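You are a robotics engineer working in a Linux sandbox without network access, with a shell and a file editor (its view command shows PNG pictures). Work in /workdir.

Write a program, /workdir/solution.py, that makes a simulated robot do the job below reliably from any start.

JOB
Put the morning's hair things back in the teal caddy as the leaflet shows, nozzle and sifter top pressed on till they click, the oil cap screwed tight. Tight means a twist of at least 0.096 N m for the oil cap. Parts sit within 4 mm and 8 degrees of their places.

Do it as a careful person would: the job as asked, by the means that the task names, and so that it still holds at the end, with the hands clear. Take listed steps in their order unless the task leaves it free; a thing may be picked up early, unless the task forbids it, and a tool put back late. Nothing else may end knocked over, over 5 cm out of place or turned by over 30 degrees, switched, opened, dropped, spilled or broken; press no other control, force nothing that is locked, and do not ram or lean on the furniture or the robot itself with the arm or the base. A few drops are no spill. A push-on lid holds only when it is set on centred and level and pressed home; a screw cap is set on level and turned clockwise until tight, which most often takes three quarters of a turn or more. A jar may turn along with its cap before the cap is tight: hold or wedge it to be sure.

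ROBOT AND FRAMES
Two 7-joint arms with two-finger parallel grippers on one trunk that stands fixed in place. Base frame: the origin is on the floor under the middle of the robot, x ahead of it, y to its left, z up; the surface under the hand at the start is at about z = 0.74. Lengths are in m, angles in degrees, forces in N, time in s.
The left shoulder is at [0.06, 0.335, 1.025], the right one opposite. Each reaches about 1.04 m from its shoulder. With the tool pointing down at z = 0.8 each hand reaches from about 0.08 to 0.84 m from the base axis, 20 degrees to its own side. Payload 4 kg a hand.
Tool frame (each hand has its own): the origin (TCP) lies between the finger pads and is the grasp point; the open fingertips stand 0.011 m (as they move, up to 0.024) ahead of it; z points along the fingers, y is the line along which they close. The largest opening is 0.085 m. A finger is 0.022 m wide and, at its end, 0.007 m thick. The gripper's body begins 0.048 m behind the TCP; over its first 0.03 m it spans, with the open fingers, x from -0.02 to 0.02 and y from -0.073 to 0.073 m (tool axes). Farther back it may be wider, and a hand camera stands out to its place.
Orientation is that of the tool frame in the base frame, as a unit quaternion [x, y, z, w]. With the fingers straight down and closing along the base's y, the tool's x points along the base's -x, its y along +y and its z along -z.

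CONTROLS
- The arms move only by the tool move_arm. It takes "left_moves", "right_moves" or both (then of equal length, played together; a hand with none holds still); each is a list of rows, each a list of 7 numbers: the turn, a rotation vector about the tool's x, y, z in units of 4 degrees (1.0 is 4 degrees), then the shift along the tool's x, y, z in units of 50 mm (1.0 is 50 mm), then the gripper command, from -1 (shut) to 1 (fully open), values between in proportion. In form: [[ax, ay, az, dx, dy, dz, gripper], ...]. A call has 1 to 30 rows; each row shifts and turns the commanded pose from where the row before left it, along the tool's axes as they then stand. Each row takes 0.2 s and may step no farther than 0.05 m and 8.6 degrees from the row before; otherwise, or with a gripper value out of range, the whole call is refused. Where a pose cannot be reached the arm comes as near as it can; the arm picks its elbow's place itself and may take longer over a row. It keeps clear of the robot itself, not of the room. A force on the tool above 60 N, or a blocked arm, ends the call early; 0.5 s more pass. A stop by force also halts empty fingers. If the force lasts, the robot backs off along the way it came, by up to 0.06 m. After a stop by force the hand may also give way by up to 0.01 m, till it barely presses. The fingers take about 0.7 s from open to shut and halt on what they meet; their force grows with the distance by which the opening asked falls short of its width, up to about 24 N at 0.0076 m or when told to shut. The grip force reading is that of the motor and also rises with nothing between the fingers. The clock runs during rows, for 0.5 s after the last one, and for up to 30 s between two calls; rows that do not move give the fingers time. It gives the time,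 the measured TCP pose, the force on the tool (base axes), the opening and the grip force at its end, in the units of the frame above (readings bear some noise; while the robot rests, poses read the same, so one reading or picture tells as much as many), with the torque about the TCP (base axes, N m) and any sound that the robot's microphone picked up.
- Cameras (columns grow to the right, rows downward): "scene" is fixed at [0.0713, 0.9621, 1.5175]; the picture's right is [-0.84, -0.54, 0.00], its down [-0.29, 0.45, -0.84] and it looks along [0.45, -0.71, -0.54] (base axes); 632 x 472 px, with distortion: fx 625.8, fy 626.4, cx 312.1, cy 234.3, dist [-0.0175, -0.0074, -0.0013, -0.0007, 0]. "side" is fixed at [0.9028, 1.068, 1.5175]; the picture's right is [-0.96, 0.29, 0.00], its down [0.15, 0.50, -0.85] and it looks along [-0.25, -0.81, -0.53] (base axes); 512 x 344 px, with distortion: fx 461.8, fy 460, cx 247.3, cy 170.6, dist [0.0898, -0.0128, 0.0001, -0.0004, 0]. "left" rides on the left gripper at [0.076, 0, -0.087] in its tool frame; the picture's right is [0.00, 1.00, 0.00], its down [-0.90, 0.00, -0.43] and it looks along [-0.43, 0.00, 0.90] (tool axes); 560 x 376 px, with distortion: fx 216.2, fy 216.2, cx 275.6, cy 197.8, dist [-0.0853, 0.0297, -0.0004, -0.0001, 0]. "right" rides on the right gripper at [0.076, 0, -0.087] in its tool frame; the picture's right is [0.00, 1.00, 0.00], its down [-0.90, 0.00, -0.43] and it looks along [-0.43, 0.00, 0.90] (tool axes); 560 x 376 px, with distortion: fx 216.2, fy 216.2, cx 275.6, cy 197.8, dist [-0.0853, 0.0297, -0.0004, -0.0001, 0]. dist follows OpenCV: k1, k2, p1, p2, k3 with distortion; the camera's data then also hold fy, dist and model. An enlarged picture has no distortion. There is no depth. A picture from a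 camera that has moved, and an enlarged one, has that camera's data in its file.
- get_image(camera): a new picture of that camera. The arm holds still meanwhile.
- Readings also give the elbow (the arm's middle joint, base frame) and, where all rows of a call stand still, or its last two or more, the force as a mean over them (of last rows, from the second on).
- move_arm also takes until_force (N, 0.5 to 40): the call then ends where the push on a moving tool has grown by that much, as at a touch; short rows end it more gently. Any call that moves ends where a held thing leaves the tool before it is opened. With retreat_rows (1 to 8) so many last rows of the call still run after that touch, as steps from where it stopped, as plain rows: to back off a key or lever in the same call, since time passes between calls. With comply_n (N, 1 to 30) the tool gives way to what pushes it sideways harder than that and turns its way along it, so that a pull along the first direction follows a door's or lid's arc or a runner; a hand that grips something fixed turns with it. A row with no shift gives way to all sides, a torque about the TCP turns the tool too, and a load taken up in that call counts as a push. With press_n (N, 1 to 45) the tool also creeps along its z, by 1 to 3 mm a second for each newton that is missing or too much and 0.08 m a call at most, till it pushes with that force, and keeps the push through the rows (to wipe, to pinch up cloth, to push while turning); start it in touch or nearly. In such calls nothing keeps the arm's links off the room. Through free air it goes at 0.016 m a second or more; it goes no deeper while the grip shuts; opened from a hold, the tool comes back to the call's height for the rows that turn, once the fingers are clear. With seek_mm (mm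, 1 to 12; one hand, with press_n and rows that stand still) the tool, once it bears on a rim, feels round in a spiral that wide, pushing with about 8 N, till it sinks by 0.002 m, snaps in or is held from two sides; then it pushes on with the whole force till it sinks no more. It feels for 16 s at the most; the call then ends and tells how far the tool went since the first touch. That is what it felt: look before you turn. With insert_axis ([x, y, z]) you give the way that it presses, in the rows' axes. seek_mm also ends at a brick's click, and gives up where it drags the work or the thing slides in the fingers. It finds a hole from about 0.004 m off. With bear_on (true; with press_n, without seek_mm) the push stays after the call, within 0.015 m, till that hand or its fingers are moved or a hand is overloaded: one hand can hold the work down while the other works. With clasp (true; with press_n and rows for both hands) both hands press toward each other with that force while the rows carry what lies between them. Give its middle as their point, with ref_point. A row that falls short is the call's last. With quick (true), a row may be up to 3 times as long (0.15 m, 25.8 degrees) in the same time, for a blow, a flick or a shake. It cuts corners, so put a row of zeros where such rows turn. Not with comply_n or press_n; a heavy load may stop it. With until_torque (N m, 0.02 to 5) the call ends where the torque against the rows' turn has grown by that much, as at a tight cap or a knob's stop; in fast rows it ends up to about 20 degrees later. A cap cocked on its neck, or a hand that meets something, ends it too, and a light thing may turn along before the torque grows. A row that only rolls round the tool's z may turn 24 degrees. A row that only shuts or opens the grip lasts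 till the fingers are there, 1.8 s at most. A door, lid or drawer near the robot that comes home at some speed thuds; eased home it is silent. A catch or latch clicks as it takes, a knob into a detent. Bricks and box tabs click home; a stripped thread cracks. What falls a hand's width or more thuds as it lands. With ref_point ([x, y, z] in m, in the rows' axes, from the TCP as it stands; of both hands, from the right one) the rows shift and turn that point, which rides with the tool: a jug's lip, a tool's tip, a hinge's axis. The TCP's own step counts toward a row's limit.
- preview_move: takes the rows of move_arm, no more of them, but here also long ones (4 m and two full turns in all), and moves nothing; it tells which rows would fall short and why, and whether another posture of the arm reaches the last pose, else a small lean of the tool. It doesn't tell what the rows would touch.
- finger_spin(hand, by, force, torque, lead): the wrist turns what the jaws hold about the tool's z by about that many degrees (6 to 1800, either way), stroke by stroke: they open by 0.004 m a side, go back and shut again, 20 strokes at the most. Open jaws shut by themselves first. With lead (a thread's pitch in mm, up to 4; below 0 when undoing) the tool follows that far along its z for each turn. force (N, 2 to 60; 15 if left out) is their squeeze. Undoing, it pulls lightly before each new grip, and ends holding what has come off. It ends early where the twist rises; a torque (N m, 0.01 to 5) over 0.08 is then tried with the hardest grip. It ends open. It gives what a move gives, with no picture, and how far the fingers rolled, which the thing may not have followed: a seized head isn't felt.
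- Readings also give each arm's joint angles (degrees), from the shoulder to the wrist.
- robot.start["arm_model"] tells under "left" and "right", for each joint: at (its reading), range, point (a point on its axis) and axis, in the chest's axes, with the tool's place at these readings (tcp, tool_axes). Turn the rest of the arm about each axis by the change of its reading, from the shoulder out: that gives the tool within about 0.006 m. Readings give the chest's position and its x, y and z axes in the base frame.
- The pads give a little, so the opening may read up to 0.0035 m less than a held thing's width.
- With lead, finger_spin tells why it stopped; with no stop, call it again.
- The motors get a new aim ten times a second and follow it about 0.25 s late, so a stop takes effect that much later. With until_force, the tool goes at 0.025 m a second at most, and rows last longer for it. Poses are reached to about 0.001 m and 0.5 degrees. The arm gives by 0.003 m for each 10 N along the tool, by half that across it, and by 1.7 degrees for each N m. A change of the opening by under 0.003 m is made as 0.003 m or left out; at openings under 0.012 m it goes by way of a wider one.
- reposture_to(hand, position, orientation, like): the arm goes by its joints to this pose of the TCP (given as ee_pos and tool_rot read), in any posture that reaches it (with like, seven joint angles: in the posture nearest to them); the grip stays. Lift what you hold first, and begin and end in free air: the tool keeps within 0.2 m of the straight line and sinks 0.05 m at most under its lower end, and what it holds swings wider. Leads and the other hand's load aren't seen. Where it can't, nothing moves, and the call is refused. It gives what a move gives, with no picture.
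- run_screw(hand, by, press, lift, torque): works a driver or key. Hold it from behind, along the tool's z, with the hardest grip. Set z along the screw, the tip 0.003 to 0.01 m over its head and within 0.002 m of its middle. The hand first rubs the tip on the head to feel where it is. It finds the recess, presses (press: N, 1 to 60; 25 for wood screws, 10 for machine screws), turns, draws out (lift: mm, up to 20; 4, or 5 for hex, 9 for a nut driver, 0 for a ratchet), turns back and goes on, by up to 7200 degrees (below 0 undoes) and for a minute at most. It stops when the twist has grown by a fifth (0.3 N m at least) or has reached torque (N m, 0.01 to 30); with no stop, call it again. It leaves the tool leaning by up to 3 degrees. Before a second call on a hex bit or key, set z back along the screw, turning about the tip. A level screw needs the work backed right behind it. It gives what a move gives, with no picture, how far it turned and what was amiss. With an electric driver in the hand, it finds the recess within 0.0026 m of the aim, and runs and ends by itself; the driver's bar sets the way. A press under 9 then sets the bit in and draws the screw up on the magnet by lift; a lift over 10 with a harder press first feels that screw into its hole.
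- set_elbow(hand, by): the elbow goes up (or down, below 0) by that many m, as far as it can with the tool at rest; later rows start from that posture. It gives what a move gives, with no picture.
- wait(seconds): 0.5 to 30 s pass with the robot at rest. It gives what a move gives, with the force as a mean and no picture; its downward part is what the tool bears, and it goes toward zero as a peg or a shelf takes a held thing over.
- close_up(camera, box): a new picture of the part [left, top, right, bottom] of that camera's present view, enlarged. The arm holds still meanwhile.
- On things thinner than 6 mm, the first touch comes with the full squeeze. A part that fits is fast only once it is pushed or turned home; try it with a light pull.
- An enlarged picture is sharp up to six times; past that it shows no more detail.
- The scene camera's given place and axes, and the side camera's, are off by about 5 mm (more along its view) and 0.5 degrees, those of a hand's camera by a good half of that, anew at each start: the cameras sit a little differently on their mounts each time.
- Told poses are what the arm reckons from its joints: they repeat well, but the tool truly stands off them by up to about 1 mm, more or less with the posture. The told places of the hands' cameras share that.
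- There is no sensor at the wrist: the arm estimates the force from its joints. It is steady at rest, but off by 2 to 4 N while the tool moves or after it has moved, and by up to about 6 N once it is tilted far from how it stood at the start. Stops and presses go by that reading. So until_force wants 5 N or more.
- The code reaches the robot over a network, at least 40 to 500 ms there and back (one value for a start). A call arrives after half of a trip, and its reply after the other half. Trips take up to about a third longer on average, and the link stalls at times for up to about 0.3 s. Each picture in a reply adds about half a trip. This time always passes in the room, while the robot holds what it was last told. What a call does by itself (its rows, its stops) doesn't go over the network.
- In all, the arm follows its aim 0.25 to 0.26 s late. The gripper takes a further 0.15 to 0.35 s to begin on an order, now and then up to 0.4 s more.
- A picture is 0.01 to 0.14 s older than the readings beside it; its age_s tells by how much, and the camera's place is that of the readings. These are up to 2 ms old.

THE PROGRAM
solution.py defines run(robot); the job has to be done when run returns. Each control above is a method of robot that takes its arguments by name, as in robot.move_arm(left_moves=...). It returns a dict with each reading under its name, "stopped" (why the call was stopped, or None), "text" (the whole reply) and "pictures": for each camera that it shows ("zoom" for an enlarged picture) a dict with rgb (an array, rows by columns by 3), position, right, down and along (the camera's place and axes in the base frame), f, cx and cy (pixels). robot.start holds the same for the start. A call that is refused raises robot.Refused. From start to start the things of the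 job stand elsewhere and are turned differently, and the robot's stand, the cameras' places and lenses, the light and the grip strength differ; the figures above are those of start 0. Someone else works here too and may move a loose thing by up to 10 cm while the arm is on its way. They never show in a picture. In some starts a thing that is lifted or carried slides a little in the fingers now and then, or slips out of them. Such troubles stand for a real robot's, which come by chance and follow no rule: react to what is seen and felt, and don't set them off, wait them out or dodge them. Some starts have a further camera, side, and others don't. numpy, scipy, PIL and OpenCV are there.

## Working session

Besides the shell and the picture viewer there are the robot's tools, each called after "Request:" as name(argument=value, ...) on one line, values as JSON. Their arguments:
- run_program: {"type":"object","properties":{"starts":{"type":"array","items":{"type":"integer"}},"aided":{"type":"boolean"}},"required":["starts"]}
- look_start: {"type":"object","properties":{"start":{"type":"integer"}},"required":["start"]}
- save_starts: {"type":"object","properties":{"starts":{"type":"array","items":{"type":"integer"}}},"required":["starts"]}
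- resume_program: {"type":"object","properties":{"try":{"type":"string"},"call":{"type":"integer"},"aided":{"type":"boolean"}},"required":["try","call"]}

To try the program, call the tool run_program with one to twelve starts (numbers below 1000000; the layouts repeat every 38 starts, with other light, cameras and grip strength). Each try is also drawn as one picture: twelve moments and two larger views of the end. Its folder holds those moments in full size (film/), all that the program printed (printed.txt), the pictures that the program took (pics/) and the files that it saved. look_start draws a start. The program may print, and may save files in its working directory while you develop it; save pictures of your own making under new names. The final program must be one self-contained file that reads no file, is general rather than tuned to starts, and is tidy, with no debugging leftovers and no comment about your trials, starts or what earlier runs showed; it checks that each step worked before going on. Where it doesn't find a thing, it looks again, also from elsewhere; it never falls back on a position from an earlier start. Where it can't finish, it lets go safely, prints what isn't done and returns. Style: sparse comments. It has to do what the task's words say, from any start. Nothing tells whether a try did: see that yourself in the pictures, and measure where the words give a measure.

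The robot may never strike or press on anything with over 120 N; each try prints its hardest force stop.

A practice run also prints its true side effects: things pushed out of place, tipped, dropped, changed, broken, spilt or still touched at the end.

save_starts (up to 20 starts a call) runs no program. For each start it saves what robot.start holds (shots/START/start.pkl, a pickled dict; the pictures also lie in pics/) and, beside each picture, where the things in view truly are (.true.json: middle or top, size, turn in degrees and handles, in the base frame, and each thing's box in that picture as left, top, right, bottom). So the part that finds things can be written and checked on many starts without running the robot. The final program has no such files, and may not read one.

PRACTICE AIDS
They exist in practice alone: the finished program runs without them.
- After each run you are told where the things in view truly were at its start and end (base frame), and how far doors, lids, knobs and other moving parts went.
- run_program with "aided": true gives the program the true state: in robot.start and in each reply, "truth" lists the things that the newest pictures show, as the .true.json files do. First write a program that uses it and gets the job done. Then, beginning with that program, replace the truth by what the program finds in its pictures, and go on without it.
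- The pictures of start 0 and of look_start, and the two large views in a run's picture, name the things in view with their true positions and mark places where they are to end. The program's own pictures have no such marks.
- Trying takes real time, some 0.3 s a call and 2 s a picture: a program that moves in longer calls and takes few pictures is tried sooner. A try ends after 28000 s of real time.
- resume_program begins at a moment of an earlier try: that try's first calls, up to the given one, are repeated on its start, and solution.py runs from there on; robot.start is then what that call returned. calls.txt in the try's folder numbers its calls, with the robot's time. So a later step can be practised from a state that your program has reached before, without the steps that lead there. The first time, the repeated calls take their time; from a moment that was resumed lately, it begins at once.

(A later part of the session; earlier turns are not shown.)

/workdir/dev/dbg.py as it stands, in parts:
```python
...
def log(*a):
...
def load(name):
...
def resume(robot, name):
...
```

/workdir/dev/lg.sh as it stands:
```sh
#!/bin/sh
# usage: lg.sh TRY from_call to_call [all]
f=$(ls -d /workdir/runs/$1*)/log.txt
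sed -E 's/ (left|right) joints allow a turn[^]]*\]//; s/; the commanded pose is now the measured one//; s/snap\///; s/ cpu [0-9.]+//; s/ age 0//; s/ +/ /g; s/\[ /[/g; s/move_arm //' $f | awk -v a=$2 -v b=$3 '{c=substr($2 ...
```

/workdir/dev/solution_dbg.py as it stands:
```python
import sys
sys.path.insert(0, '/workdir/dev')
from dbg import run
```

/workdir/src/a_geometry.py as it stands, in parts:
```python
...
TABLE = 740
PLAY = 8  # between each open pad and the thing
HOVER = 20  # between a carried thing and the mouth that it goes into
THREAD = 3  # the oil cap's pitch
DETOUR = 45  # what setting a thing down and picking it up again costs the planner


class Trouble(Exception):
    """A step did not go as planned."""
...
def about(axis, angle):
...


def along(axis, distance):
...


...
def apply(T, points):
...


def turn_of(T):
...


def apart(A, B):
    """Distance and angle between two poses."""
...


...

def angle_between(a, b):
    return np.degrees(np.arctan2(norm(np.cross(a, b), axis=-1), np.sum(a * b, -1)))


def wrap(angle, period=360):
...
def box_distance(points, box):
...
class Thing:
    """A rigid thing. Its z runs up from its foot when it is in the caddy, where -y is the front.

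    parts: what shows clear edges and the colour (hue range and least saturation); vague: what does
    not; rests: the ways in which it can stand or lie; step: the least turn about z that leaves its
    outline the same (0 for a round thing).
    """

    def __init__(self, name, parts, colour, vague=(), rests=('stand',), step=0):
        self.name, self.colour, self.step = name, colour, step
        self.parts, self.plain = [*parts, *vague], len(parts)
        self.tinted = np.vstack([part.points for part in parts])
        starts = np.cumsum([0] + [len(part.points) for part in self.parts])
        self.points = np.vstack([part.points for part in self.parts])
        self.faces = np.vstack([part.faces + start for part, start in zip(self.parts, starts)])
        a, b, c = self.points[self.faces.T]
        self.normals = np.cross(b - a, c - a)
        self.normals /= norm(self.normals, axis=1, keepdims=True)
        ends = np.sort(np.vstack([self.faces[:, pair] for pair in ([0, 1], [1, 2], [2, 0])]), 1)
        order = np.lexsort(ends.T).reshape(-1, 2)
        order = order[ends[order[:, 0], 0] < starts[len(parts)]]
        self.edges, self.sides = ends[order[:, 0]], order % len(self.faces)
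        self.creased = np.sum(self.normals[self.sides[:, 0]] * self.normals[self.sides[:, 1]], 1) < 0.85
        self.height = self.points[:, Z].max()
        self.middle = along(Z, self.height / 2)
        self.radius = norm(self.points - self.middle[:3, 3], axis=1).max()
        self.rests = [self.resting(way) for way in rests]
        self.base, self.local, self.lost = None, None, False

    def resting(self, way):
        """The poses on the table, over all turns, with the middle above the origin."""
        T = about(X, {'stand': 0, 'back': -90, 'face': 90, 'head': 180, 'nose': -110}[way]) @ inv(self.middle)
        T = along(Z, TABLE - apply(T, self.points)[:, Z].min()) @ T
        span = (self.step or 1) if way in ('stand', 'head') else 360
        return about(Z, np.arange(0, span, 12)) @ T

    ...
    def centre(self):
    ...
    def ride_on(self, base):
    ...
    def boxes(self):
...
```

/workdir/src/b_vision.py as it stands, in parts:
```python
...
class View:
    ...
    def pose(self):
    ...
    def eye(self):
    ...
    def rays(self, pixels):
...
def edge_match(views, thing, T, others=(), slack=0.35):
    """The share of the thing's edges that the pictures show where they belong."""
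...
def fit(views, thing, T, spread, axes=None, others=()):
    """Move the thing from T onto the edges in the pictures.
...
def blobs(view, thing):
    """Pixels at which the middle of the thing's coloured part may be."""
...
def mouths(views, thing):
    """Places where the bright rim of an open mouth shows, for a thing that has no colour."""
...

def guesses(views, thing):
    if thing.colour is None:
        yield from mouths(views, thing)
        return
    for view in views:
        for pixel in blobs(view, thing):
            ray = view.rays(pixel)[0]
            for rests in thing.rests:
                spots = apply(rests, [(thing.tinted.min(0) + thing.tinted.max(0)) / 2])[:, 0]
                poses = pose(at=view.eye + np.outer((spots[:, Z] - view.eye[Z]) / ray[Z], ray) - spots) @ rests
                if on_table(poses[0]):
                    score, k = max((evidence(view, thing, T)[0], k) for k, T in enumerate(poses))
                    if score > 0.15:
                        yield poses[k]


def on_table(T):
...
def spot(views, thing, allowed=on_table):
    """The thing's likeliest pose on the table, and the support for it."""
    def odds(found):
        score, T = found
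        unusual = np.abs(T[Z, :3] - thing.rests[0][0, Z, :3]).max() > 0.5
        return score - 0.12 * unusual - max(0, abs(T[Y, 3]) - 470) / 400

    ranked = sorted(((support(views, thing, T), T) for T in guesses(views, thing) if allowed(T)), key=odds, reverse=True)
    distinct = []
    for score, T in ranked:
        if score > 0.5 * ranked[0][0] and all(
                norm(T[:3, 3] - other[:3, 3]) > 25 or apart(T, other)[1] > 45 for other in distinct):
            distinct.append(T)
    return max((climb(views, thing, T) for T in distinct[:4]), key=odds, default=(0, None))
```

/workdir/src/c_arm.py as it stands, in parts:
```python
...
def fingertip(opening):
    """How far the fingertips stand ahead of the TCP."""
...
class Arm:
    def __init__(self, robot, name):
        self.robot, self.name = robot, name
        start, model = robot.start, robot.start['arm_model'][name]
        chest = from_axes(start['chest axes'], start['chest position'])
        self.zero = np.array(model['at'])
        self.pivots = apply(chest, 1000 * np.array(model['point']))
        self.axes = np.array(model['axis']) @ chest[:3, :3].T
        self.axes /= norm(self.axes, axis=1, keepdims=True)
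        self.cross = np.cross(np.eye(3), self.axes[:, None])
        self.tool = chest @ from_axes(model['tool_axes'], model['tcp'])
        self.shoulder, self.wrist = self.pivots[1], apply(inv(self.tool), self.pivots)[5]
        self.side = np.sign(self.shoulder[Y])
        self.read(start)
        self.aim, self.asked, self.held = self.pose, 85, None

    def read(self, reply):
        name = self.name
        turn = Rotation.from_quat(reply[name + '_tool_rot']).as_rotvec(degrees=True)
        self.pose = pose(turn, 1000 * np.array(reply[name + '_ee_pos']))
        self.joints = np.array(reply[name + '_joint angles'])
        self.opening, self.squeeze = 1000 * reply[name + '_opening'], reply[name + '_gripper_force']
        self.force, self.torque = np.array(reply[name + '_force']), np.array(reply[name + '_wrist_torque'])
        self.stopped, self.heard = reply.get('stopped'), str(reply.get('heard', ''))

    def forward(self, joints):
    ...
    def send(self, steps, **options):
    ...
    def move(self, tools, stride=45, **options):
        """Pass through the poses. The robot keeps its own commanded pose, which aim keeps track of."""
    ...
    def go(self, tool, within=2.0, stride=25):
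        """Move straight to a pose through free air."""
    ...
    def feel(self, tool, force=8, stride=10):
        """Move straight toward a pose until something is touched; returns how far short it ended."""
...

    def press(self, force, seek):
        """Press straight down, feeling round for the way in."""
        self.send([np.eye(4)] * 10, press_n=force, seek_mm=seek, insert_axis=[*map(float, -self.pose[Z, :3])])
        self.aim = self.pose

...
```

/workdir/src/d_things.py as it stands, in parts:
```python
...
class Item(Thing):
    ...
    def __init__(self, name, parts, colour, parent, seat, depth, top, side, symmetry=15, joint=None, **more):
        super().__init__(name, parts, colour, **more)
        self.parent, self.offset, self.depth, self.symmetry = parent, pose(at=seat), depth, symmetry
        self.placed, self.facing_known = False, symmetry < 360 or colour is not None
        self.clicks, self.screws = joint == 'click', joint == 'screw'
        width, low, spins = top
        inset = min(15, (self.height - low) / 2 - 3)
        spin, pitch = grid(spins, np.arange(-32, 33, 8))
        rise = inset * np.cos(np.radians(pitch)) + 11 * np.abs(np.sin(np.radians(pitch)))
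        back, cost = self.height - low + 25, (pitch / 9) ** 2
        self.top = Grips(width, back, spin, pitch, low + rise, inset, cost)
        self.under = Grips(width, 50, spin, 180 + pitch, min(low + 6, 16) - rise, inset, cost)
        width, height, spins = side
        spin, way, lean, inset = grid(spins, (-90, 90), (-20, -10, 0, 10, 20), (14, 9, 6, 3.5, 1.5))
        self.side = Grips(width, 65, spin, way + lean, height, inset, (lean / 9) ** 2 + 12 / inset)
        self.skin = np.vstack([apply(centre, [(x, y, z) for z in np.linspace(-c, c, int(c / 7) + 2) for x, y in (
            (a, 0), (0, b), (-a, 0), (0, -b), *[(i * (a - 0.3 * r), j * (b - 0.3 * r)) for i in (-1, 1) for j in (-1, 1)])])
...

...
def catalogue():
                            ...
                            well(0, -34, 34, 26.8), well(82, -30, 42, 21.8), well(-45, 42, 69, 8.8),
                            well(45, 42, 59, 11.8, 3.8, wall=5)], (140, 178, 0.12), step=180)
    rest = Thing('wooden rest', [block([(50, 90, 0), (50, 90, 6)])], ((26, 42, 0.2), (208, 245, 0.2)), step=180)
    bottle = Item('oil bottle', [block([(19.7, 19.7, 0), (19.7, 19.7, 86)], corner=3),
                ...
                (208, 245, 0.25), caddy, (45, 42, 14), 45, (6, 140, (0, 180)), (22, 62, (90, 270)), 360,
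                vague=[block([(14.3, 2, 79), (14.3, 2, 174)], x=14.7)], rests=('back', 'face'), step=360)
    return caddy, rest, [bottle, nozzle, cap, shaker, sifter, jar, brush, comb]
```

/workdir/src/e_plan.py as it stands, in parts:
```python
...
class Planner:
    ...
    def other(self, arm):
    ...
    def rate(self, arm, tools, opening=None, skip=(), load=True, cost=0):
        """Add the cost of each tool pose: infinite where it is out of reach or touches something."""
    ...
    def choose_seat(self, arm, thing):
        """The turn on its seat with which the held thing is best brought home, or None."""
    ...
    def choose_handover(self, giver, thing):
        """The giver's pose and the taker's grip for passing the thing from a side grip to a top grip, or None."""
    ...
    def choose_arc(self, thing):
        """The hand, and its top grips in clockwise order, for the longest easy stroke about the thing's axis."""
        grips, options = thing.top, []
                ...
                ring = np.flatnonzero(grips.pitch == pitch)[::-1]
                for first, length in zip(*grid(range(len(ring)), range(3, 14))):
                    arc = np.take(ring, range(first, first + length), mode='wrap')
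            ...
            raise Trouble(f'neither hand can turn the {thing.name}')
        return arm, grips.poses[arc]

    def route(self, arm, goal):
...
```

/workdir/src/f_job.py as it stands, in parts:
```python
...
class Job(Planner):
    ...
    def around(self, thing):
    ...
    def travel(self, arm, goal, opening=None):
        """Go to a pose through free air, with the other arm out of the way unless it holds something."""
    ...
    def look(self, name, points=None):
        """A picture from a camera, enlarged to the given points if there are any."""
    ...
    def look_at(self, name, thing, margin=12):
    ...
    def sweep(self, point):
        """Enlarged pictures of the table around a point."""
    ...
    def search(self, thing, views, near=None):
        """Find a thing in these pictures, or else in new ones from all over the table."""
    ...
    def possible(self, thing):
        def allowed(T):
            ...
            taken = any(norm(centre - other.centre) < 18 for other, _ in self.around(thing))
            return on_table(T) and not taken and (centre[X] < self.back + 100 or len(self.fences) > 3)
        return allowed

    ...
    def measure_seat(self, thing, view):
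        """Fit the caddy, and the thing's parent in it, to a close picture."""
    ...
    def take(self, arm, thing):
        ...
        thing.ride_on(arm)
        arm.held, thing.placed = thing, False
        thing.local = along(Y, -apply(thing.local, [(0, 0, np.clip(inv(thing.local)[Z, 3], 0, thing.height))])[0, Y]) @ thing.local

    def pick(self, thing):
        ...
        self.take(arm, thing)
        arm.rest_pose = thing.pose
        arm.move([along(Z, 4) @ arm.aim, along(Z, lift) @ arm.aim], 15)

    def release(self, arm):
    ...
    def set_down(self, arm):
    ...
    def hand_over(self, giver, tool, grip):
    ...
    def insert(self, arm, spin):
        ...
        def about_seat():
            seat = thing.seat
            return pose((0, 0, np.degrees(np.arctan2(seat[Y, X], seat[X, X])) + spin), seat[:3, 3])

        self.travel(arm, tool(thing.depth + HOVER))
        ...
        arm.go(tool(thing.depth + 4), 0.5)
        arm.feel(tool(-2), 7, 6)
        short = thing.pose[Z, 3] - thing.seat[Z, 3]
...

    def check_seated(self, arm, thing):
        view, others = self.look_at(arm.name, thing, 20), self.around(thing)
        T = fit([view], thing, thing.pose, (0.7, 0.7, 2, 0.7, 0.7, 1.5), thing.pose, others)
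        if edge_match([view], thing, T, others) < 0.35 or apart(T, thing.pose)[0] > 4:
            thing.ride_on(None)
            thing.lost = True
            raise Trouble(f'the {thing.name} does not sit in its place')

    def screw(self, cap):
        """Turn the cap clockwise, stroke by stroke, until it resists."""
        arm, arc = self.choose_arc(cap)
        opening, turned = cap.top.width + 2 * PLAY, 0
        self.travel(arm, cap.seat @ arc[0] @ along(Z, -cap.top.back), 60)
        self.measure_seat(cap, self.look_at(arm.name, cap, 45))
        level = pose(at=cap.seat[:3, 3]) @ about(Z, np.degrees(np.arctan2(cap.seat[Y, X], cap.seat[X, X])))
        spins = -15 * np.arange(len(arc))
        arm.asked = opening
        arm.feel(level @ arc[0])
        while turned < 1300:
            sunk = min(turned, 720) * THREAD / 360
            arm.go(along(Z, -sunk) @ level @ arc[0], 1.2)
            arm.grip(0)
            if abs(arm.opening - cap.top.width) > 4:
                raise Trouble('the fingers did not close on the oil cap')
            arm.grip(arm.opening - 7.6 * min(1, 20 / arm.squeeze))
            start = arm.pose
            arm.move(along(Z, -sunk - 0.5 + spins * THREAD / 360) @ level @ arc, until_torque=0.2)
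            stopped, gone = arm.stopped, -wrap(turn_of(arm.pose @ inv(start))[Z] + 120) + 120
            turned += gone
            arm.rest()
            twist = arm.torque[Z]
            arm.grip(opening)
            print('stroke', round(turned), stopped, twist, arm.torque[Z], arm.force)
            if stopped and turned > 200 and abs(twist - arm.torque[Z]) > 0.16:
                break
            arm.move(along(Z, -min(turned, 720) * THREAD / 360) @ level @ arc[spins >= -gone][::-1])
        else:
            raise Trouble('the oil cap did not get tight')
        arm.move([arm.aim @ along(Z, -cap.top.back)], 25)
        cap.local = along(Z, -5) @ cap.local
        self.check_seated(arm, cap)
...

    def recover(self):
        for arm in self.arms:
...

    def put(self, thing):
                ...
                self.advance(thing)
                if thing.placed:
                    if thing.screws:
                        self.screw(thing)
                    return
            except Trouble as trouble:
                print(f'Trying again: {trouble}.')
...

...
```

```bash
cd /workdir && cp dev/solution_dbg.py solution.py
python - <<'EOF'
import re
def sub(f, a, b):
    s=open(f).read(); assert s.count(a)==1, (f, a, s.count(a)); open(f,'w').write(s.replace(a,b))
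A,B,C,D,E,F=['src/'+n for n in ('a_geometry.py','b_vision.py','c_arm.py','d_things.py','e_plan.py','f_job.py')]
sub(A,"TABLE - apply(T, self.points)[:, Z].min()","TABLE - apply(T, [*self.points, (0, 0, 0)])[:, Z].min()")
sub(A,"""    outline the same (0 for a round thing).
""","""    outline the same (0 for a round thing); levels: how high over the table it may be found.
""")
sub(A,"""rests=('stand',), step=0):
        self.name, self.colour, self.step = name, colour, step""","""rests=('stand',), step=0, levels=(0, 6)):
        self.name, self.colour, self.step, self.levels = name, colour, step, levels""")
sub(B,'''def guesses(views, thing):
    if thing.colour is None:
        yield from mouths(views, thing)
        return
    for view in views:
        for pixel in blobs(view, thing):
            ray = view.rays(pixel)[0]
            for rests in thing.rests:
                spots = apply(rests, [(thing.tinted.min(0) + thing.tinted.max(0)) / 2])[:, 0]
                poses = pose(at=view.eye + np.outer((spots[:, Z] - view.eye[Z]) / ray[Z], ray) - spots) @ rests
                if on_table(poses[0]):
''','''def guesses(views, thing, allowed):
    if thing.colour is None:
        yield from filter(allowed, mouths(views, thing))
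        return
    for view in views:
        for pixel in blobs(view, thing):
            ray = view.rays(pixel)[0]
            for rests, level in product(thing.rests, thing.levels):
                rests = along(Z, level) @ rests
                spots = apply(rests, [(thing.tinted.min(0) + thing.tinted.max(0)) / 2])[:, 0]
                poses = pose(at=view.eye + np.outer((spots[:, Z] - view.eye[Z]) / ray[Z], ray) - spots) @ rests
                if any(map(allowed, poses[::4])):
''')
sub(B,"for T in guesses(views, thing) if allowed(T))","for T in guesses(views, thing, allowed))")
sub(D,"(140, 178, 0.12), step=180)","(140, 178, 0.12), step=180, levels=[0])")
sub(D,"(208, 245, 0.2)), step=180)","(208, 245, 0.2)), step=180, levels=[0])")
sub(D,"x=14.7)], rests=('back', 'face'), step=360)","x=14.7)], rests=('back', 'face'), step=360, levels=(0, 16))")
sub(D,"self.clicks, self.screws = joint == 'click', joint == 'screw'","self.joint, self.fast = joint, joint is None")
sub(F,'''            return on_table(T) and not taken and (centre[X] < self.back + 100 or len(self.fences) > 3)
''','''            if self.board.local is not None and thing in self.items:
                beyond = box_distance(np.r_[centre[:2], TABLE + 3], self.board.boxes()[0])
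                raised = apply(T, thing.points)[:, Z].min() > TABLE + 3
                taken |= beyond > 8 if raised else beyond < -2 and thing.colour is not None
            return on_table(T) and not taken and (centre[X] < self.back + 100 or len(self.fences) > 3)
''')
sub(F,"        arm.rest_pose = thing.pose\n","")
sub(F,"arm.held, thing.placed = thing, False","arm.held = thing")
s=open(F).read()
i=s.index("        arm.feel(tool(-2), 7, 6)"); j=s.index("    def check_seated")
s=s[:i]+'''        arm.heard = ''
        arm.feel(tool(-2), 7, 6)
        clicks = thing.joint == 'click'
        if clicks and not arm.clicked or thing.pose[Z, 3] - thing.seat[Z, 3] > 4:
            arm.press(26 if clicks else 10, 3)
            short = thing.pose[Z, 3] - thing.seat[Z, 3]
            if not clicks and 4 < short < thing.depth - 3:
                arm.feel(along(Z, -short - 2) @ arm.aim, 10, 6)
        short = thing.pose[Z, 3] - thing.seat[Z, 3]
        if short > (thing.depth - 2 if clicks else 4) and not arm.clicked:
            arm.move([along(Z, thing.depth + HOVER - short) @ arm.aim], 15)
            raise Trouble(f'the {thing.name} did not go in')
        self.release(arm)
        thing.pose = about_seat()
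        thing.ride_on(thing.parent)
        thing.placed, thing.fast = True, thing.joint is None or clicks and arm.clicked
        if thing.fast or not clicks:
            self.check_seated(arm, thing)

'''+s[j:]
i=s.index("    def check_seated"); j=s.index("    def recover")
s=s[:i]+'''    def check_seated(self, arm, thing):
        """Look at a thing that should be on its seat; returns how far above it that is."""
        view, others = self.look_at(arm.name, thing, 20), self.around(thing)
        T = fit([view], thing, thing.pose, (0.7, 0.7, 3, 0.7, 0.7, 1.5), thing.pose, others)
        if edge_match([view], thing, T, others) < 0.35 or apart(T, thing.pose)[0] > 4 + 8 * (not thing.fast):
            thing.ride_on(None)
            thing.lost, thing.placed = True, False
            raise Trouble(f'the {thing.name} does not sit in its place')
        return T[Z, 3] - thing.seat[Z, 3]

    def press_home(self, thing):
        """Press on a push-on part's top with shut fingers."""
        grips = thing.top
        tools = (pose(at=thing.seat[:3, 3]) @ along(Z, thing.height) @ about(Z, grips.spin)
                 @ about(Y, 180 + grips.pitch) @ along(Z, -fingertip(0)))
        costs = {arm: self.rate(arm, along(Z, 30) @ tools, 0, [self.other(arm)], cost=grips.cost) for arm in self.arms}
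        arm = min(costs, key=lambda arm: costs[arm].min())
        tool = tools[costs[arm].argmin()]
        self.travel(arm, along(Z, 45) @ tool, 70)
        self.check_seated(arm, thing)
        arm.grip(0)
        arm.heard = ''
        arm.feel(along(Z, -2) @ tool)
        arm.press(34)
        arm.move([along(Z, 45) @ tool], 20)
        arm.grip(70)
        thing.fast = self.check_seated(arm, thing) < 1.5 or arm.clicked
        if not thing.fast:
            raise Trouble(f'the {thing.name} did not click')

    def screw(self, cap):
        """Turn the cap clockwise, stroke by stroke, until it bears a twist well over the one asked for."""
        arm, grip, span = self.choose_arc(cap)
        self.travel(arm, cap.seat @ grip @ along(Z, -cap.top.back), 60)
        self.measure_seat(cap, self.look_at(arm.name, cap, 45))
        sunk, width = np.clip(-self.check_seated(arm, cap), 0, 5), cap.top.width
        seat, firm, slack = upright(cap.seat), 0, []

        def stroke(angles):
            return seat @ along(Z, -np.minimum(sunk + angles * THREAD / 360, 5.5)) @ about(Z, -angles) @ grip

        arm.asked = width + 2 * PLAY
        arm.feel(stroke(0))
        for _ in range(2400 // span):
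            arm.go(stroke(0), 1.2)
            slack.append(arm.torque[Z])
            arm.grip(firm)
            if abs(arm.opening - width) > 4:
                raise Trouble('the fingers did not close on the oil cap')
            if arm.squeeze > 30:
                firm = width - 6.7
                arm.grip(firm)
            arm.move(stroke(np.linspace(0, span - 15, span // 8)[1:]), until_torque=0.2)
            gone, twists = wrap(-turn_of(arm.pose @ inv(stroke(0)))[Z] - 120) + 120, []
            if arm.stopped or sunk >= 5:
                for more in 7, 14, 21:
                    arm.move([stroke(gone + more)])
                    twists.append(arm.torque[Z])
                gone += more
            arm.grip(width + 2 * PLAY)
            slack.append(arm.torque[Z])
            sunk = min(sunk + gone * THREAD / 360, 5)
            print('stroke', round(gone), sunk, twists, np.mean(slack), arm.squeeze)
            if twists and np.mean(twists) - np.mean(slack) > 1.6 * TIGHT and sunk > 3:
                break
            arm.move(seat @ along(Z, -sunk) @ about(Z, np.linspace(-gone, 0, int(gone / 8) + 2)[1:]) @ grip)
        else:
            raise Trouble('the oil cap did not get tight')
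        arm.move([arm.aim @ along(Z, -cap.top.back)], 25)
        cap.pose = cap.seat @ along(Z, -5)
        if self.check_seated(arm, cap) > -2:
            raise Trouble('the oil cap has not run down its thread')
        cap.fast = True

    def advance(self, thing):
        """Do the next thing that brings an item nearer to its place."""
        arm = next((arm for arm in self.arms if arm.held), None)
        if thing.placed:
            self.screw(thing) if thing.joint == 'screw' else self.press_home(thing)
        elif arm is None:
            for lost in self.caddy, thing:
                if lost.lost:
                    near, lost.lost = lost.centre, False
                    self.views = self.search(lost, self.sweep(np.r_[near[:2], TABLE]) + [self.look('scene')], near)
            self.pick(thing)
        elif arm.grips is thing.top:
            spin = self.choose_seat(arm, thing) if thing.facing_known else None
            self.set_down(arm) if spin is None else self.insert(arm, spin)
        else:
            handover = self.choose_handover(arm, thing)
            self.hand_over(arm, *handover) if handover else self.set_down(arm)

'''+s[j:]
s=s.replace('''                if thing.placed:
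                    if thing.screws:
                        self.screw(thing)
                    return
''','''                if thing.placed and thing.fast:
                    return
''')
s=s.replace('''            seat = thing.seat
            return pose((0, 0, np.degrees(np.arctan2(seat[Y, X], seat[X, X])) + spin), seat[:3, 3])
''','''            return upright(thing.seat) @ about(Z, spin)
''')
open(F,'w').write(s)
sub(A,'''def angle_between''','''def upright(T):
    return pose((0, 0, np.degrees(np.arctan2(T[Y, X], T[X, X]))), T[:3, 3])


def angle_between''')
sub(A,"THREAD = 3  # the oil cap's pitch\n","THREAD = 3  # the oil cap's pitch\nTIGHT = 0.096  # N m\n")
sub(E,"        return arm, grips.poses[arc]\n","        return arm, grips.poses[arc[0]], 15 * (len(arc) - 1)\n")
sub(E,'"""The hand, and its top grips in clockwise order, for the longest easy stroke about the thing\'s axis."""','"""The hand, its first grip and the angle for the longest easy clockwise stroke about the thing\'s axis."""')
sub(E,"range(3, 14)","range(4, 15)")
sub(C,"        self.stopped, self.heard = reply.get('stopped'), str(reply.get('heard', ''))\n","""        self.stopped, self.heard = reply.get('stopped'), self.heard + str(reply.get('heard', ''))

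    @property
    def clicked(self):
        return 'snap' in self.heard or 'click' in self.heard
""")
sub(C,"        self.read(start)\n","        self.heard = ''\n        self.read(start)\n")
sub(C,'''    def press(self, force, seek):
        """Press straight down, feeling round for the way in."""
        self.send([np.eye(4)] * 10, press_n=force, seek_mm=seek, insert_axis=[*map(float, -self.pose[Z, :3])])
''','''    def press(self, force, seek=0):
        """Press straight down, feeling round for the way in if there is a width to seek."""
        options = {'seek_mm': seek} if seek else {}
        self.send([np.eye(4)] * 10, press_n=force, insert_axis=[*map(float, -self.pose[Z, :3])], **options)
''')
EOF
sh build.sh && python -c "import sys; sys.path.insert(0,'dev'); import dbg"
```

```text
(no output)
```

Request:
run_program(starts=[31], aided=true)

```text
start 31: the program ran to its end; ended at 481 s after 326 calls; force stops 0; side effects: none; picture: runs/015_start31/film.png
truly, at the start (base frame, m): hair care caddy middle [0.437, 0.137, 0.774], turned 89.0 degrees; coconut oil bottle middle [0.61, 0.206, 0.794], turned -78.0 degrees; powder shaker middle [0.604, -0.028, 0.798], turned 153.0 degrees; hair band jar middle [0.667, 0.068, 0.769], turned 64.0 degrees; small hairbrush middle [0.587, -0.184, 0.752], turned -80.0 degrees; wide-tooth comb middle [0.528, 0.43, 0.759], turned -100.0 degrees; dripper nozzle middle [0.547, 0.109, 0.754], turned -153.0 degrees; oil cap middle [0.555, 0.281, 0.762], turned -165.0 degrees; sifter top middle [0.462, -0.082, 0.75], turned 62.0 degrees; wooden rest middle [0.523, 0.408, 0.748], turned -100.0 degrees
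truly, at the end (base frame, m): hair care caddy middle [0.437, 0.137, 0.774], turned 89.0 degrees; coconut oil bottle middle [0.466, 0.054, 0.808], turned -92.0 degrees; powder shaker middle [0.469, 0.218, 0.812], turned 97.0 degrees; hair band jar middle [0.471, 0.137, 0.783], turned 157.0 degrees; small hairbrush middle [0.399, 0.092, 0.839], turned 89.0 degrees; wide-tooth comb middle [0.395, 0.192, 0.841], turned 89.0 degrees; dripper nozzle middle [0.466, 0.054, 0.869], turned -168.0 degrees; oil cap middle [0.466, 0.054, 0.867], turned 162.0 degrees; sifter top middle [0.469, 0.218, 0.87], turned 105.0 degrees; wooden rest middle [0.523, 0.408, 0.748], turned -100.0 degrees; medium heated roller middle [0.538, 0.56, 0.771], turned 90.0 degrees
stroke 180 1.5024196832559122 [] 0.025 0.1
stroke 180 3.002689425966233 [] 0.0275 0.1
stroke 180 4.504208483358536 [] 0.043333333333333335 0.0
stroke 186 5 [np.float64(0.2), np.float64(0.2), np.float64(0.14)] 0.0225 0.0
Trying again: the hair band jar is not where it was thought to be.
Trying again: the comb slipped out of the fingers.
Trying again: the fingers met something on their way to the comb.
sim 481 s, real 829 s, calls 326
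```

```bash
cd /workdir && dev/lg.sh 015 125 400 | grep -v '_moves=1 \|fit caddy\|choose_pick [a-z]' | sed -E 's/ q=\[[^]]*\]//; s/ Tz=[-0-9.]+//' | cut -c1-175 | sed -n 1,200p
```

```text
 213.3 c127 > left_moves=2 -> [465.1 55.7 938.6] o=44.5 F=[1.1 -0.3 -0.4] 
 213.3 c127 check_seated left oil cap 036_check_seated.pkl
 213.3 c128 fit oil cap moved [-0.6 -0.5 -0.5] [0.5 0.6 -0.7] match [0.93] ov/050_oil_cap.jpg
 213.3 c128 = check_seated -5.52 [oil cap at [465.9 54.9 867.8] err [-0.1 0.9 0.8] yaw_err 0.0 tilt 0.2/0]
 213.3 c128 = screw None [oil cap at [465.9 54.9 867.8] err [-0.1 0.9 0.8] yaw_err 0.0 tilt 0.2/0]
 213.3 c128 = put None [oil cap at [465.9 54.9 867.8] err [-0.1 0.9 0.8] yaw_err 0.0 tilt 0.2/0]
 213.3 c128 put powder shaker 
 213.3 c128 find_print powder shaker 
 213.3 c128 read_print powder shaker (View,View,View,View,View) 037_read_print.pkl
 213.3 c128 = read_print None [powder shaker at [604. -28.5 798.5] err [0. -0.5 0.5] yaw_err -2.2 tilt 0.0/0]
 218.1 c129 > left_moves=14 -> [643.6 114.1 854.5] o=84.8 F=[1.8 -0.8 -0.6] 
 218.1 c132 measure powder shaker (View) 039_measure.pkl
 218.1 c132 fit powder shaker moved [0.4 -0.3 1.6] [0.1 0.2 0. ] match [0.76] ov/051_powder_shaker.jpg
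 218.1 c132 = measure None [powder shaker at [603.8 -28.1 800.1] err [-0.2 -0.1 2.1] yaw_err -2.2 tilt 0.2/0]
 218.1 c132 read_print powder shaker (View) 040_read_print.pkl
 218.1 c132 = read_print None [powder shaker at [603.8 -28.1 800.1] err [-0.2 -0.1 2.1] yaw_err -0.6 tilt 0.2/0]
 218.1 c132 = find_print None [powder shaker at [603.8 -28.1 800.1] err [-0.2 -0.1 2.1] yaw_err -0.6 tilt 0.2/0]
 218.1 c132 = choose_pick (0.24,left,Grips,[-0. 0. 96.])
 221.3 c133 > left_moves=5 -> [584.2 34.8 935.1] o=84.8 F=[0.7 0.7 0.5] 
 221.3 c136 = choose_pick (0.21,left,Grips,[-0. 0. 96.])
 224.0 c137 > left_moves=2 -> [603. -28.5 905.4] o=69.9 F=[1.7 0. 0.8] 
 224.0 c138 measure powder shaker (View,View) 044_measure.pkl
 224.0 c138 fit powder shaker moved [-0.1 0.2 -0.5] [-0.1 -0.1 -0. ] match [0.8, 0.75] ov/052_powder_shaker.jpg
 224.0 c138 = measure None [powder shaker at [603.8 -28.4 799.6] err [-0.2 -0.4 1.6] yaw_err -0.6 tilt 0.0/0]
 230.2 c142 > left_moves=6 until_force=8 -> [602.9 -28. 836.6] o=58.0 F=[0.7 0. 1.1] 
 233.2 c144 > left_moves=3 -> [603.2 -28. 862. ] o=42.1 F=[-0.2 -0.8 -0.7] 
 233.2 c144 choose_seat left powder shaker 045_choose_seat.pkl
 233.2 c144 = choose_seat 0
 233.2 c144 insert left 0 
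 236.7 c145 > left_moves=14 -> [467.9 218.2 898.6] o=42.1 F=[0.9 -1. 0.3] 
 236.7 c146 fit powder shaker moved [-0.5 1.2 -0.4] [-0. 0. -0.] match [0.8] ov/054_powder_shaker.jpg
 238.0 c148 fit powder shaker moved [-0. 0. 0.] [-0. 0. -0.1] match [0.84] ov/056_powder_shaker.jpg
 243.2 c152 > left_moves=6 until_force=7 -> [469.6 218.9 850.9] o=42.1 F=[0.5 -0.2 1.8] STOP stopped in row 6 (left hand): the force on the tool changed by as much as was aske
 245.7 c154 > left_moves=4 -> [469.7 219.2 919.2] o=57.7 F=[0.4 0.8 -0.3] 
 245.7 c154 check_seated left powder shaker 050_check_seated.pkl
 245.7 c155 fit powder shaker moved [0.7 0.3 -0.1] [-0. 0.2 0. ] match [0.71] ov/057_powder_shaker.jpg
 245.7 c155 = check_seated -0.10 [powder shaker at [468.4 218.2 814.1] err [0.4 -0.8 2.1] yaw_err -0.7 tilt 0.0/0]
 245.7 c155 = put None [powder shaker at [468.4 218.2 814.1] err [0.4 -0.8 2.1] yaw_err -0.7 tilt 0.0/0]
 245.7 c155 put sifter top 
 245.7 c155 = choose_pick (0.56,left,Grips,[-0. -0. 24.5])
 249.1 c156 > left_moves=9 -> [518.4 -49.5 836.7] o=85.3 F=[0.7 0.3 0.3] 
 249.1 c159 = choose_pick (0.56,left,Grips,[-0. -0. 24.5])
 251.4 c160 > left_moves=2 -> [462.2 -81.5 807.4] o=70.5 F=[1.6 1.1 0.6] 
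 251.4 c161 measure sifter top (View,View) 054_measure.pkl
 251.4 c161 fit sifter top moved [-0.4 -0. 1.4] [-0.1 0.1 -0. ] match [0.88, 0.91] ov/058_sifter_top.jpg
 251.4 c161 = measure None [sifter top at [461.8 -81.9 751.4] err [-0.2 0.1 1.4] yaw_err 0.0 tilt 0.1/0]
 256.5 c165 > left_moves=4 until_force=8 -> [461.9 -82.2 765.4] o=58.5 F=[1.3 0.7 0.8] 
 259.5 c167 > left_moves=3 -> [462.3 -81.5 791. ] o=41.6 F=[0.5 -0.3 -0.5] 
 259.5 c167 choose_seat left sifter top 055_choose_seat.pkl
 259.5 c167 = choose_seat 315
 259.5 c167 insert left 315 
 263.8 c168 > left_moves=18 -> [468.8 218. 917. ] o=41.6 F=[1.3 1. 0.7] 
 263.8 c169 fit powder shaker moved [0.4 0.1 0. ] [-0.2 0.2 -0. ] match [0.79] ov/060_powder_shaker.jpg
 263.8 c169 fit sifter top moved [-1. -0.3 0. ] [0. -0.2 -0. ] match [0.96] ov/061_sifter_top.jpg
 265.1 c171 fit powder shaker moved [-0.1 -0.1 0. ] [-0.1 0.2 0. ] match [0.9] ov/063_powder_shaker.jpg
 265.1 c171 fit sifter top moved [0. 0. -0.1] [-0.1 -0.1 -0. ] match [0.96] ov/064_sifter_top.jpg
 269.4 c175 > left_moves=3 until_force=7 -> [468.5 219.7 885.8] o=41.6 F=[0.7 -0.4 1.6] STOP stopped in row 3 (left hand): the force on the tool changed by as much as was aske
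 286.6 c176 > left_moves=10 press_n=26 insert_axis=[-0.0, -0.0, 1.0] seek_mm=3 -> [469.7 216.4 885.7] o=41.6 F=[0.9 2.1 7.8] |the left tool went since the first touch: [0.0007
 289.4 c178 > left_moves=3 -> [468.3 216.4 924.8] o=58.0 F=[0.5 -0.6 0.2] 
 289.4 c178 press_home sifter top 
 291.4 c179 > left_moves=7 -> [467.5 219.5 946.5] o=69.9 F=[1.4 1.1 0.7] 
 291.4 c179 check_seated left sifter top 060_check_seated.pkl
 291.4 c180 fit sifter top moved [-0.2 -1.5 1.9] [0.1 0.1 0.5] match [0.95] ov/065_sifter_top.jpg
 291.4 c180 = check_seated 1.95 [sifter top at [467.9 219.2 869.8] err [-1.1 1.2 -0.2] yaw_err 0.0 tilt 0.0/0]
 296.2 c182 > left_moves=5 until_force=8 -> [467.9 218.3 904.2] o=0.0 F=[0. 0.3 2. ] STOP stopped in row 5 (left hand): the force on the tool changed by as much as was asked; 
 298.8 c183 > left_moves=10 press_n=34 insert_axis=[-0.0, 0.0, 1.0] -> [468.4 217.9 903.7] o=0.0 F=[-4.5 1.8 33. ] 
 299.9 c184 > left_moves=3 -> [467.2 220.4 932.7] o=0.0 F=[0.6 -0.9 1.2] 
 301.5 c185 check_seated left sifter top 061_check_seated.pkl
 301.5 c186 fit sifter top moved [-0. -1.7 1.7] [0.1 0.1 0.4] match [0.95] ov/066_sifter_top.jpg
 301.5 c186 = check_seated 1.66 [sifter top at [467.9 219.2 869.8] err [-1.1 1.2 -0.2] yaw_err 0.0 tilt 0.0/0]
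 301.5 c186 = press_home None [sifter top at [467.9 219.2 869.8] err [-1.1 1.2 -0.2] yaw_err 0.0 tilt 0.0/0]
 301.5 c186 = put None [sifter top at [467.9 219.2 869.8] err [-1.1 1.2 -0.2] yaw_err 0.0 tilt 0.0/0]
 301.5 c186 put hair band jar 
 301.5 c186 = choose_pick (0.86,left,Grips,[-0. -0. 60.])
 304.6 c187 > left_moves=8 -> [679.9 138.6 861.9] o=85.3 F=[0.6 -0.3 1.6] 
 306.9 c193 = choose_pick (0.76,left,Grips,[-0. -0. 60.])
 309.4 c194 > left_moves=2 -> [668.6 68. 841.4] o=69.9 F=[0.3 0.7 1.1] 
 309.4 c195 measure hair band jar (View,View) 065_measure.pkl
 309.4 c195 fit hair band jar moved [-1.4 0.7 0.9] [-0. -0. -0.] match [0.79, 0.03] ov/067_hair_band_jar.jpg
 309.4 c195 raised Trouble the hair band jar is not where it was thought to be
 309.4 c195 raised Trouble the hair band jar is not where it was thought to be
 309.4 c195 raised Trouble the hair band jar is not where it was thought to be
 309.4 c195 raised Trouble the hair band jar is not where it was thought to be
 309.4 c195 recover 
 312.1 c197 > left_moves=3 -> [668.7 67.1 891.6] o=84.0 F=[0.2 1.1 0.2] 
 314.9 c198 > left_moves=8 -> [608. 45. 1032.] o=84.0 F=[1.1 -0.5 0.5] 
 314.9 c201 search hair band jar (View,View,View) [669. 67.4 769. ] 
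 314.9 c201 = search (View,View,View) [hair band jar at [669.6 12.8 769. ] err [0.6 -1.2 0. ] yaw_err 0.0 tilt 0.0/0]
 314.9 c201 = choose_pick (1.24,left,Grips,[-0. -0. 60.])
 318.2 c202 > left_moves=8 -> [681.7 83. 873. ] o=84.0 F=[0.2 0.8 0.8] 
 318.2 c205 = choose_pick (1.16,left,Grips,[-0. -0. 60.])
 320.3 c206 > left_moves=2 -> [669.5 13.5 841.9] o=69.9 F=[0.2 0.1 0.4] 
 320.3 c207 measure hair band jar (View,View) 069_measure.pkl
 320.3 c207 fit hair band jar moved [-0.6 -0.4 1.6] [-0.1 0.1 -0. ] match [0.71, 0.86] ov/068_hair_band_jar.jpg
 320.3 c207 = measure None [hair band jar at [669. 13.8 770.6] err [-0. -0.2 1.6] yaw_err 0.0 tilt 0.2/0]
 324.1 c210 > left_moves=4 until_force=8 -> [669.3 14.1 800.9] o=69.9 F=[-0.1 1.1 1.1] 
 327.1 c212 > left_moves=3 -> [669.3 13.8 826.7] o=53.3 F=[1. 1.2 0.7] 
 327.1 c212 choose_seat left hair band jar 070_choose_seat.pkl
 327.1 c212 = choose_seat 0
 327.1 c212 insert left 0 
 330.8 c213 > left_moves=15 -> [471. 136.9 855.5] o=53.3 F=[0.2 -0.5 0.7] 
 330.8 c214 fit hair band jar moved [-0.9 0. -0.1] [-0.2 0.4 -0. ] match [0.96] ov/070_hair_band_jar.jpg
 332.0 c216 fit hair band jar moved [0. -0. -0.] [-0. -0.1 -0. ] match [0.95] ov/072_hair_band_jar.jpg
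 336.4 c220 > left_moves=5 until_force=7 -> [471.6 137. 815.5] o=53.3 F=[-0.6 -0.6 6.3] 
 339.1 c222 > left_moves=3 -> [471.4 137.7 856.9] o=70.5 F=[0.7 0.2 0.5] 
 339.1 c222 check_seated left hair band jar 075_check_seated.pkl
 339.1 c223 fit hair band jar moved [1.2 0.4 0.4] [-0.1 0.3 -0.2] match [0.92] ov/073_hair_band_jar.jpg
 339.1 c223 = check_seated 0.35 [hair band jar at [471.2 136.1 784.2] err [0.2 -0.9 1.2] yaw_err 0.0 tilt 0.0/0]
 339.1 c223 = put None [hair band jar at [471.2 136.1 784.2] err [0.2 -0.9 1.2] yaw_err 0.0 tilt 0.0/0]
 339.1 c223 put hairbrush 
 339.1 c223 = choose_pick (1.41,right,Grips,[-0. -18. 68.])
 343.2 c224 > left_moves=13 -> [309.6 341. 1068.7] o=70.5 F=[0.4 -0.8 0.5] 
 348.0 c225 > right_moves=21 -> [504.9 -197.6 861.6] o=85.3 F=[0.4 -0.6 -0.5] 
 348.0 c228 = choose_pick (0.76,right,Grips,[-0. -18. 68.])
 350.1 c229 > right_moves=2 -> [566.6 -187.8 830.8] o=70.5 F=[-0.3 -1.3 -0.2] 
 350.1 c230 measure hairbrush (View,View) 079_measure.pkl
 350.1 c230 fit hairbrush moved [-0.2 2.1 -0.1] [-0.3 -0.6 1.3] match [0.77, 0.94] ov/074_hairbrush.jpg
 350.1 c230 fit hairbrush moved [-0.1 0.5 3.2] [-0.9 -0.1 -0.5] match [0.61, 0.59] ov/075_hairbrush.jpg
 350.1 c230 = measure None [hairbrush at [586.6 -185.2 750.4] err [-0.4 -1.2 -1.6] yaw_err -0.2 tilt 90.2/90]
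 355.7 c233 > right_moves=6 until_force=8 -> [570. -188.2 766.2] o=32.0 F=[-1. -0.5 -0.8] 
 358.3 c235 > right_moves=3 -> [570.4 -188.5 792. ] o=16.1 F=[-1. -0.7 -1.4] 
 358.3 c235 choose_handover right hairbrush 080_choose_handover.pkl
 358.3 c235 = choose_handover ([450. -90. 910.],[-0. -0. 138.4])
 358.3 c235 hand_over right [450. -90. 910.] [-0. -0. 138.4] 
 363.4 c236 > right_moves=16 -> [450.1 -89.8 909.8] o=16.1 F=[0.3 0.8 -1. ] 
 363.4 c237 fit hairbrush moved [0.6 -0.6 -0.1] [0.1 0.3 -0.2] match [1.0] ov/076_hairbrush.jpg
 367.0 c238 > left_moves=14 -> [500.2 15.1 1001.2] o=62.4 F=[0.4 0.2 0.6] 
 367.0 c239 fit hairbrush moved [-0.9 -0.6 -3.7] [0.1 -0.3 -0.5] match [0.37, 0.59] ov/077_hairbrush.jpg
 371.9 c242 > left_moves=7 until_force=8 -> [472.1 -33.9 945.1] o=62.4 F=[-0.2 1.1 1.6] 
 376.7 c245 > right_moves=3 -> [450.2 -143.6 955.1] o=55.6 F=[0.8 1.8 0.1] 
 377.7 c246 > wait seconds=0.5 
 377.7 c248 fit hairbrush moved [0.2 0.5 2.2] [0.6 -0.3 0.1] match [0.52, 0.58] ov/078_hairbrush.jpg
 381.1 c249 > right_moves=12 -> [311.6 -340.3 1070.2] o=55.6 F=[0.1 -0.5 -1.9] 
 381.1 c249 choose_seat left hairbrush 082_choose_seat.pkl
 381.1 c249 = choose_seat 0
 381.1 c249 insert left 0 
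 385.4 c250 > left_moves=18 -> [394.2 92.2 965.9] o=45.5 F=[0.2 -0.2 1. ] 
 385.4 c251 fit hairbrush moved [-0.4 -2.3 2.6] [-0.5 0.1 -0. ] match [1.0] ov/080_hairbrush.jpg
 386.5 c253 fit hairbrush moved [-0.1 0. 0.2] [-0.1 -0.1 -0. ] match [0.97] ov/082_hairbrush.jpg
 392.4 c257 > left_moves=11 until_force=7 -> [392.1 92.3 889.2] o=45.5 F=[-0.3 0.2 2. ] STOP stopped in row 11 (left hand): the force on the tool changed by as much as was ask
 394.9 c259 > left_moves=4 -> [391.8 92.8 967. ] o=61.9 F=[0.3 -1. 0. ] 
 394.9 c259 check_seated left hairbrush 087_check_seated.pkl
 394.9 c260 fit hairbrush moved [-0.2 1.3 -3.5] [-0.8 -0.1 -0.1] match [0.7] ov/083_hairbrush.jpg
 394.9 c260 = check_seated -3.49 [hairbrush at [398.9 92.3 839. ] err [-0.1 0.3 -0. ] yaw_err 0.4 tilt 0.0/0]
 394.9 c260 = put None [hairbrush at [398.9 92.3 839. ] err [-0.1 0.3 -0. ] yaw_err 0.4 tilt 0.0/0]
 394.9 c260 put comb 
 394.9 c260 = choose_pick (2.79,left,Grips,[-0. -14.8 62. ])
 398.6 c261 > left_moves=13 -> [439. 457.1 868.1] o=85.3 F=[0.1 2. 0.3] 
 398.6 c264 = choose_pick (2.35,left,Grips,[-0. -14.8 62. ])
 400.7 c265 > left_moves=2 -> [502.9 444. 838.8] o=69.9 F=[-1.7 -0.1 1. ] 
 400.7 c266 measure comb (View,View) 091_measure.pkl
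 400.7 c266 fit comb moved [-0.2 -0.5 -1.1] [1.3 0.3 0.5] match [0.89, 0.95] ov/084_comb.jpg
 400.7 c266 fit comb moved [-0.2 0.6 1.2] [1.5 -0.3 -0.6] match [0.58, 0.66] ov/085_comb.jpg
 400.7 c266 = measure None [comb at [526.8 430.8 759.5] err [-1.2 0.8 0.5] yaw_err -0.2 tilt 88.7/90]
 406.1 c269 > left_moves=6 until_force=8 -> [502.7 444.3 774.2] o=38.0 F=[0.2 -0.3 1.3] 
 408.8 c271 > left_moves=3 -> [502.6 443.9 798.5] o=0.0 F=[-0.3 0.2 1.5] STOP stopped in row 3 (left hand): the held thing left the tool|stopped in row 3 (left hand): the held
 408.8 c271 raised Trouble the comb slipped out of the fingers
 408.8 c271 raised Trouble the comb slipped out of the fingers
 408.8 c271 recover 
 411.5 c273 > left_moves=3 -> [501.3 443.2 848.7] o=40.0 F=[-0.4 0.1 1.8] 
 414.1 c274 > left_moves=8 -> [420.7 289.1 972.7] o=84.8 F=[0.1 -0.1 1.5] 
 414.1 c277 search comb (View,View,View) [528.5 439.4 783.8] 
 414.1 c277 = search (View,View,View) [comb at [544. 428.1 759. ] err [17. -2.9 0. ] yaw_err -0.9 tilt 90.0/90]
 414.1 c277 = choose_pick (1.52,left,Grips,[-0. -14.8 62. ])
 417.3 c278 > left_moves=8 -> [456.7 455.2 868.3] o=84.8 F=[-0.6 0.4 0.4] 
 417.3 c281 = choose_pick (1.37,left,Grips,[-0. -17.8 62. ])
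 419.1 c282 > left_moves=2 -> [517.7 440.5 841.3] o=69.9 F=[0.2 0.4 1.5] 
 419.1 c283 measure comb (View,View) 095_measure.pkl
 419.1 c283 fit comb moved [-0.5 -0.6 -0. ] [-0.8 0.5 0.2] match [0.77, 0.76] ov/086_comb.jpg
 419.1 c283 fit comb moved [0.3 -1.7 1.2] [-0.6 0.5 -1.1] match [0.57, 0.56] ov/087_comb.jpg
 419.1 c283 = measure None [comb at [541.1 428.5 759.6] err [14.1 -2.5 0.6] yaw_err -0.4 tilt 90.8/90]
 424.6 c286 > left_moves=6 until_force=8 -> [517.6 442.1 784.6] o=38.0 F=[-1. -0.4 2. ] STOP stopped in row 6 (left hand): the force on the tool changed by as much as was aske
 424.6 c286 raised Trouble the fingers met something on their way to the comb
 424.6 c286 raised Trouble the fingers met something on their way to the comb
 424.6 c286 raised Trouble the fingers met something on their way to the comb
 424.6 c286 recover 
 426.9 c288 > left_moves=3 -> [518. 441.4 834.3] o=52.0 F=[0. 0.1 -0.4] 
 426.9 c288 = choose_pick (1.11,left,Grips,[-0. -14.8 62. ])
 428.6 c289 > left_moves=2 -> [455.2 452.7 870.3] o=84.8 F=[-0.5 -0.4 1.5] 
 428.6 c292 = choose_pick (1.12,left,Grips,[-0. -14.8 62. ])
 430.6 c293 > left_moves=2 -> [515.6 440.8 839.4] o=69.9 F=[-0.2 -0.7 1.5] 
 430.6 c294 measure comb (View,View) 099_measure.pkl
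 430.6 c294 fit comb moved [-0.8 0.5 -3.2] [-2.7 -0.1 2.6] match [0.85, 0.79] ov/088_comb.jpg
 430.6 c294 fit comb moved [-0.5 -0.3 -0.6] [-2. -0.1 -1.2] match [0.47, 0.67] ov/089_comb.jpg
 430.6 c294 = measure None [comb at [533.6 429.9 758.7] err [6.6 -1.1 -0.3] yaw_err -0.5 tilt 93.5/90]
 436.1 c297 > left_moves=6 until_force=8 -> [510.6 442.5 775.4] o=38.0 F=[0.1 0.6 0.8] 
 438.4 c299 > left_moves=3 -> [511.2 442.4 801.2] o=22.1 F=[-0.1 -0.4 0.3] 
 438.4 c299 choose_handover left comb 100_choose_handover.pkl
 438.4 c299 = choose_handover ([450. -90. 910.],[0. -0. 163.9])
 438.4 c299 hand_over left [450. -90. 910.] [0. -0. 163.9] 
 446.3 c300 > left_moves=30 -> [450. -89.7 911.1] o=22.1 F=[-0.9 1.2 1.7] 
 446.3 c301 fit comb moved [0.8 -1. -2.8] [3.7 0.5 -0.2] match [0.95] ov/090_comb.jpg
 448.6 c302 > right_moves=7 -> [411.3 -134.2 1058.1] o=49.7 F=[0. -0.8 -1.5] 
 448.6 c303 fit comb moved [0.1 0.8 -1.7] [-0.1 -0.1 -1. ] match [0.92, 0.71] ov/091_comb.jpg
 453.4 c306 > right_moves=5 until_force=8 -> [421.3 -121.6 999. ] o=21.6 F=[0.4 -1.4 -0.9] 
 457.8 c309 > left_moves=3 -> [493.1 -38.6 934.5] o=61.9 F=[-2. 1.3 1.4] 
 458.9 c310 > wait seconds=0.5 
 458.9 c312 fit comb moved [-1.1 -0.5 -0.5] [0.3 0.3 -0.6] match [0.98, 0.97] ov/092_comb.jpg
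 462.8 c313 > left_moves=15 -> [310.9 341.4 1069.5] o=61.9 F=[-0.2 -0.5 1.2] 
 462.8 c313 choose_seat right comb 102_choose_seat.pkl
```

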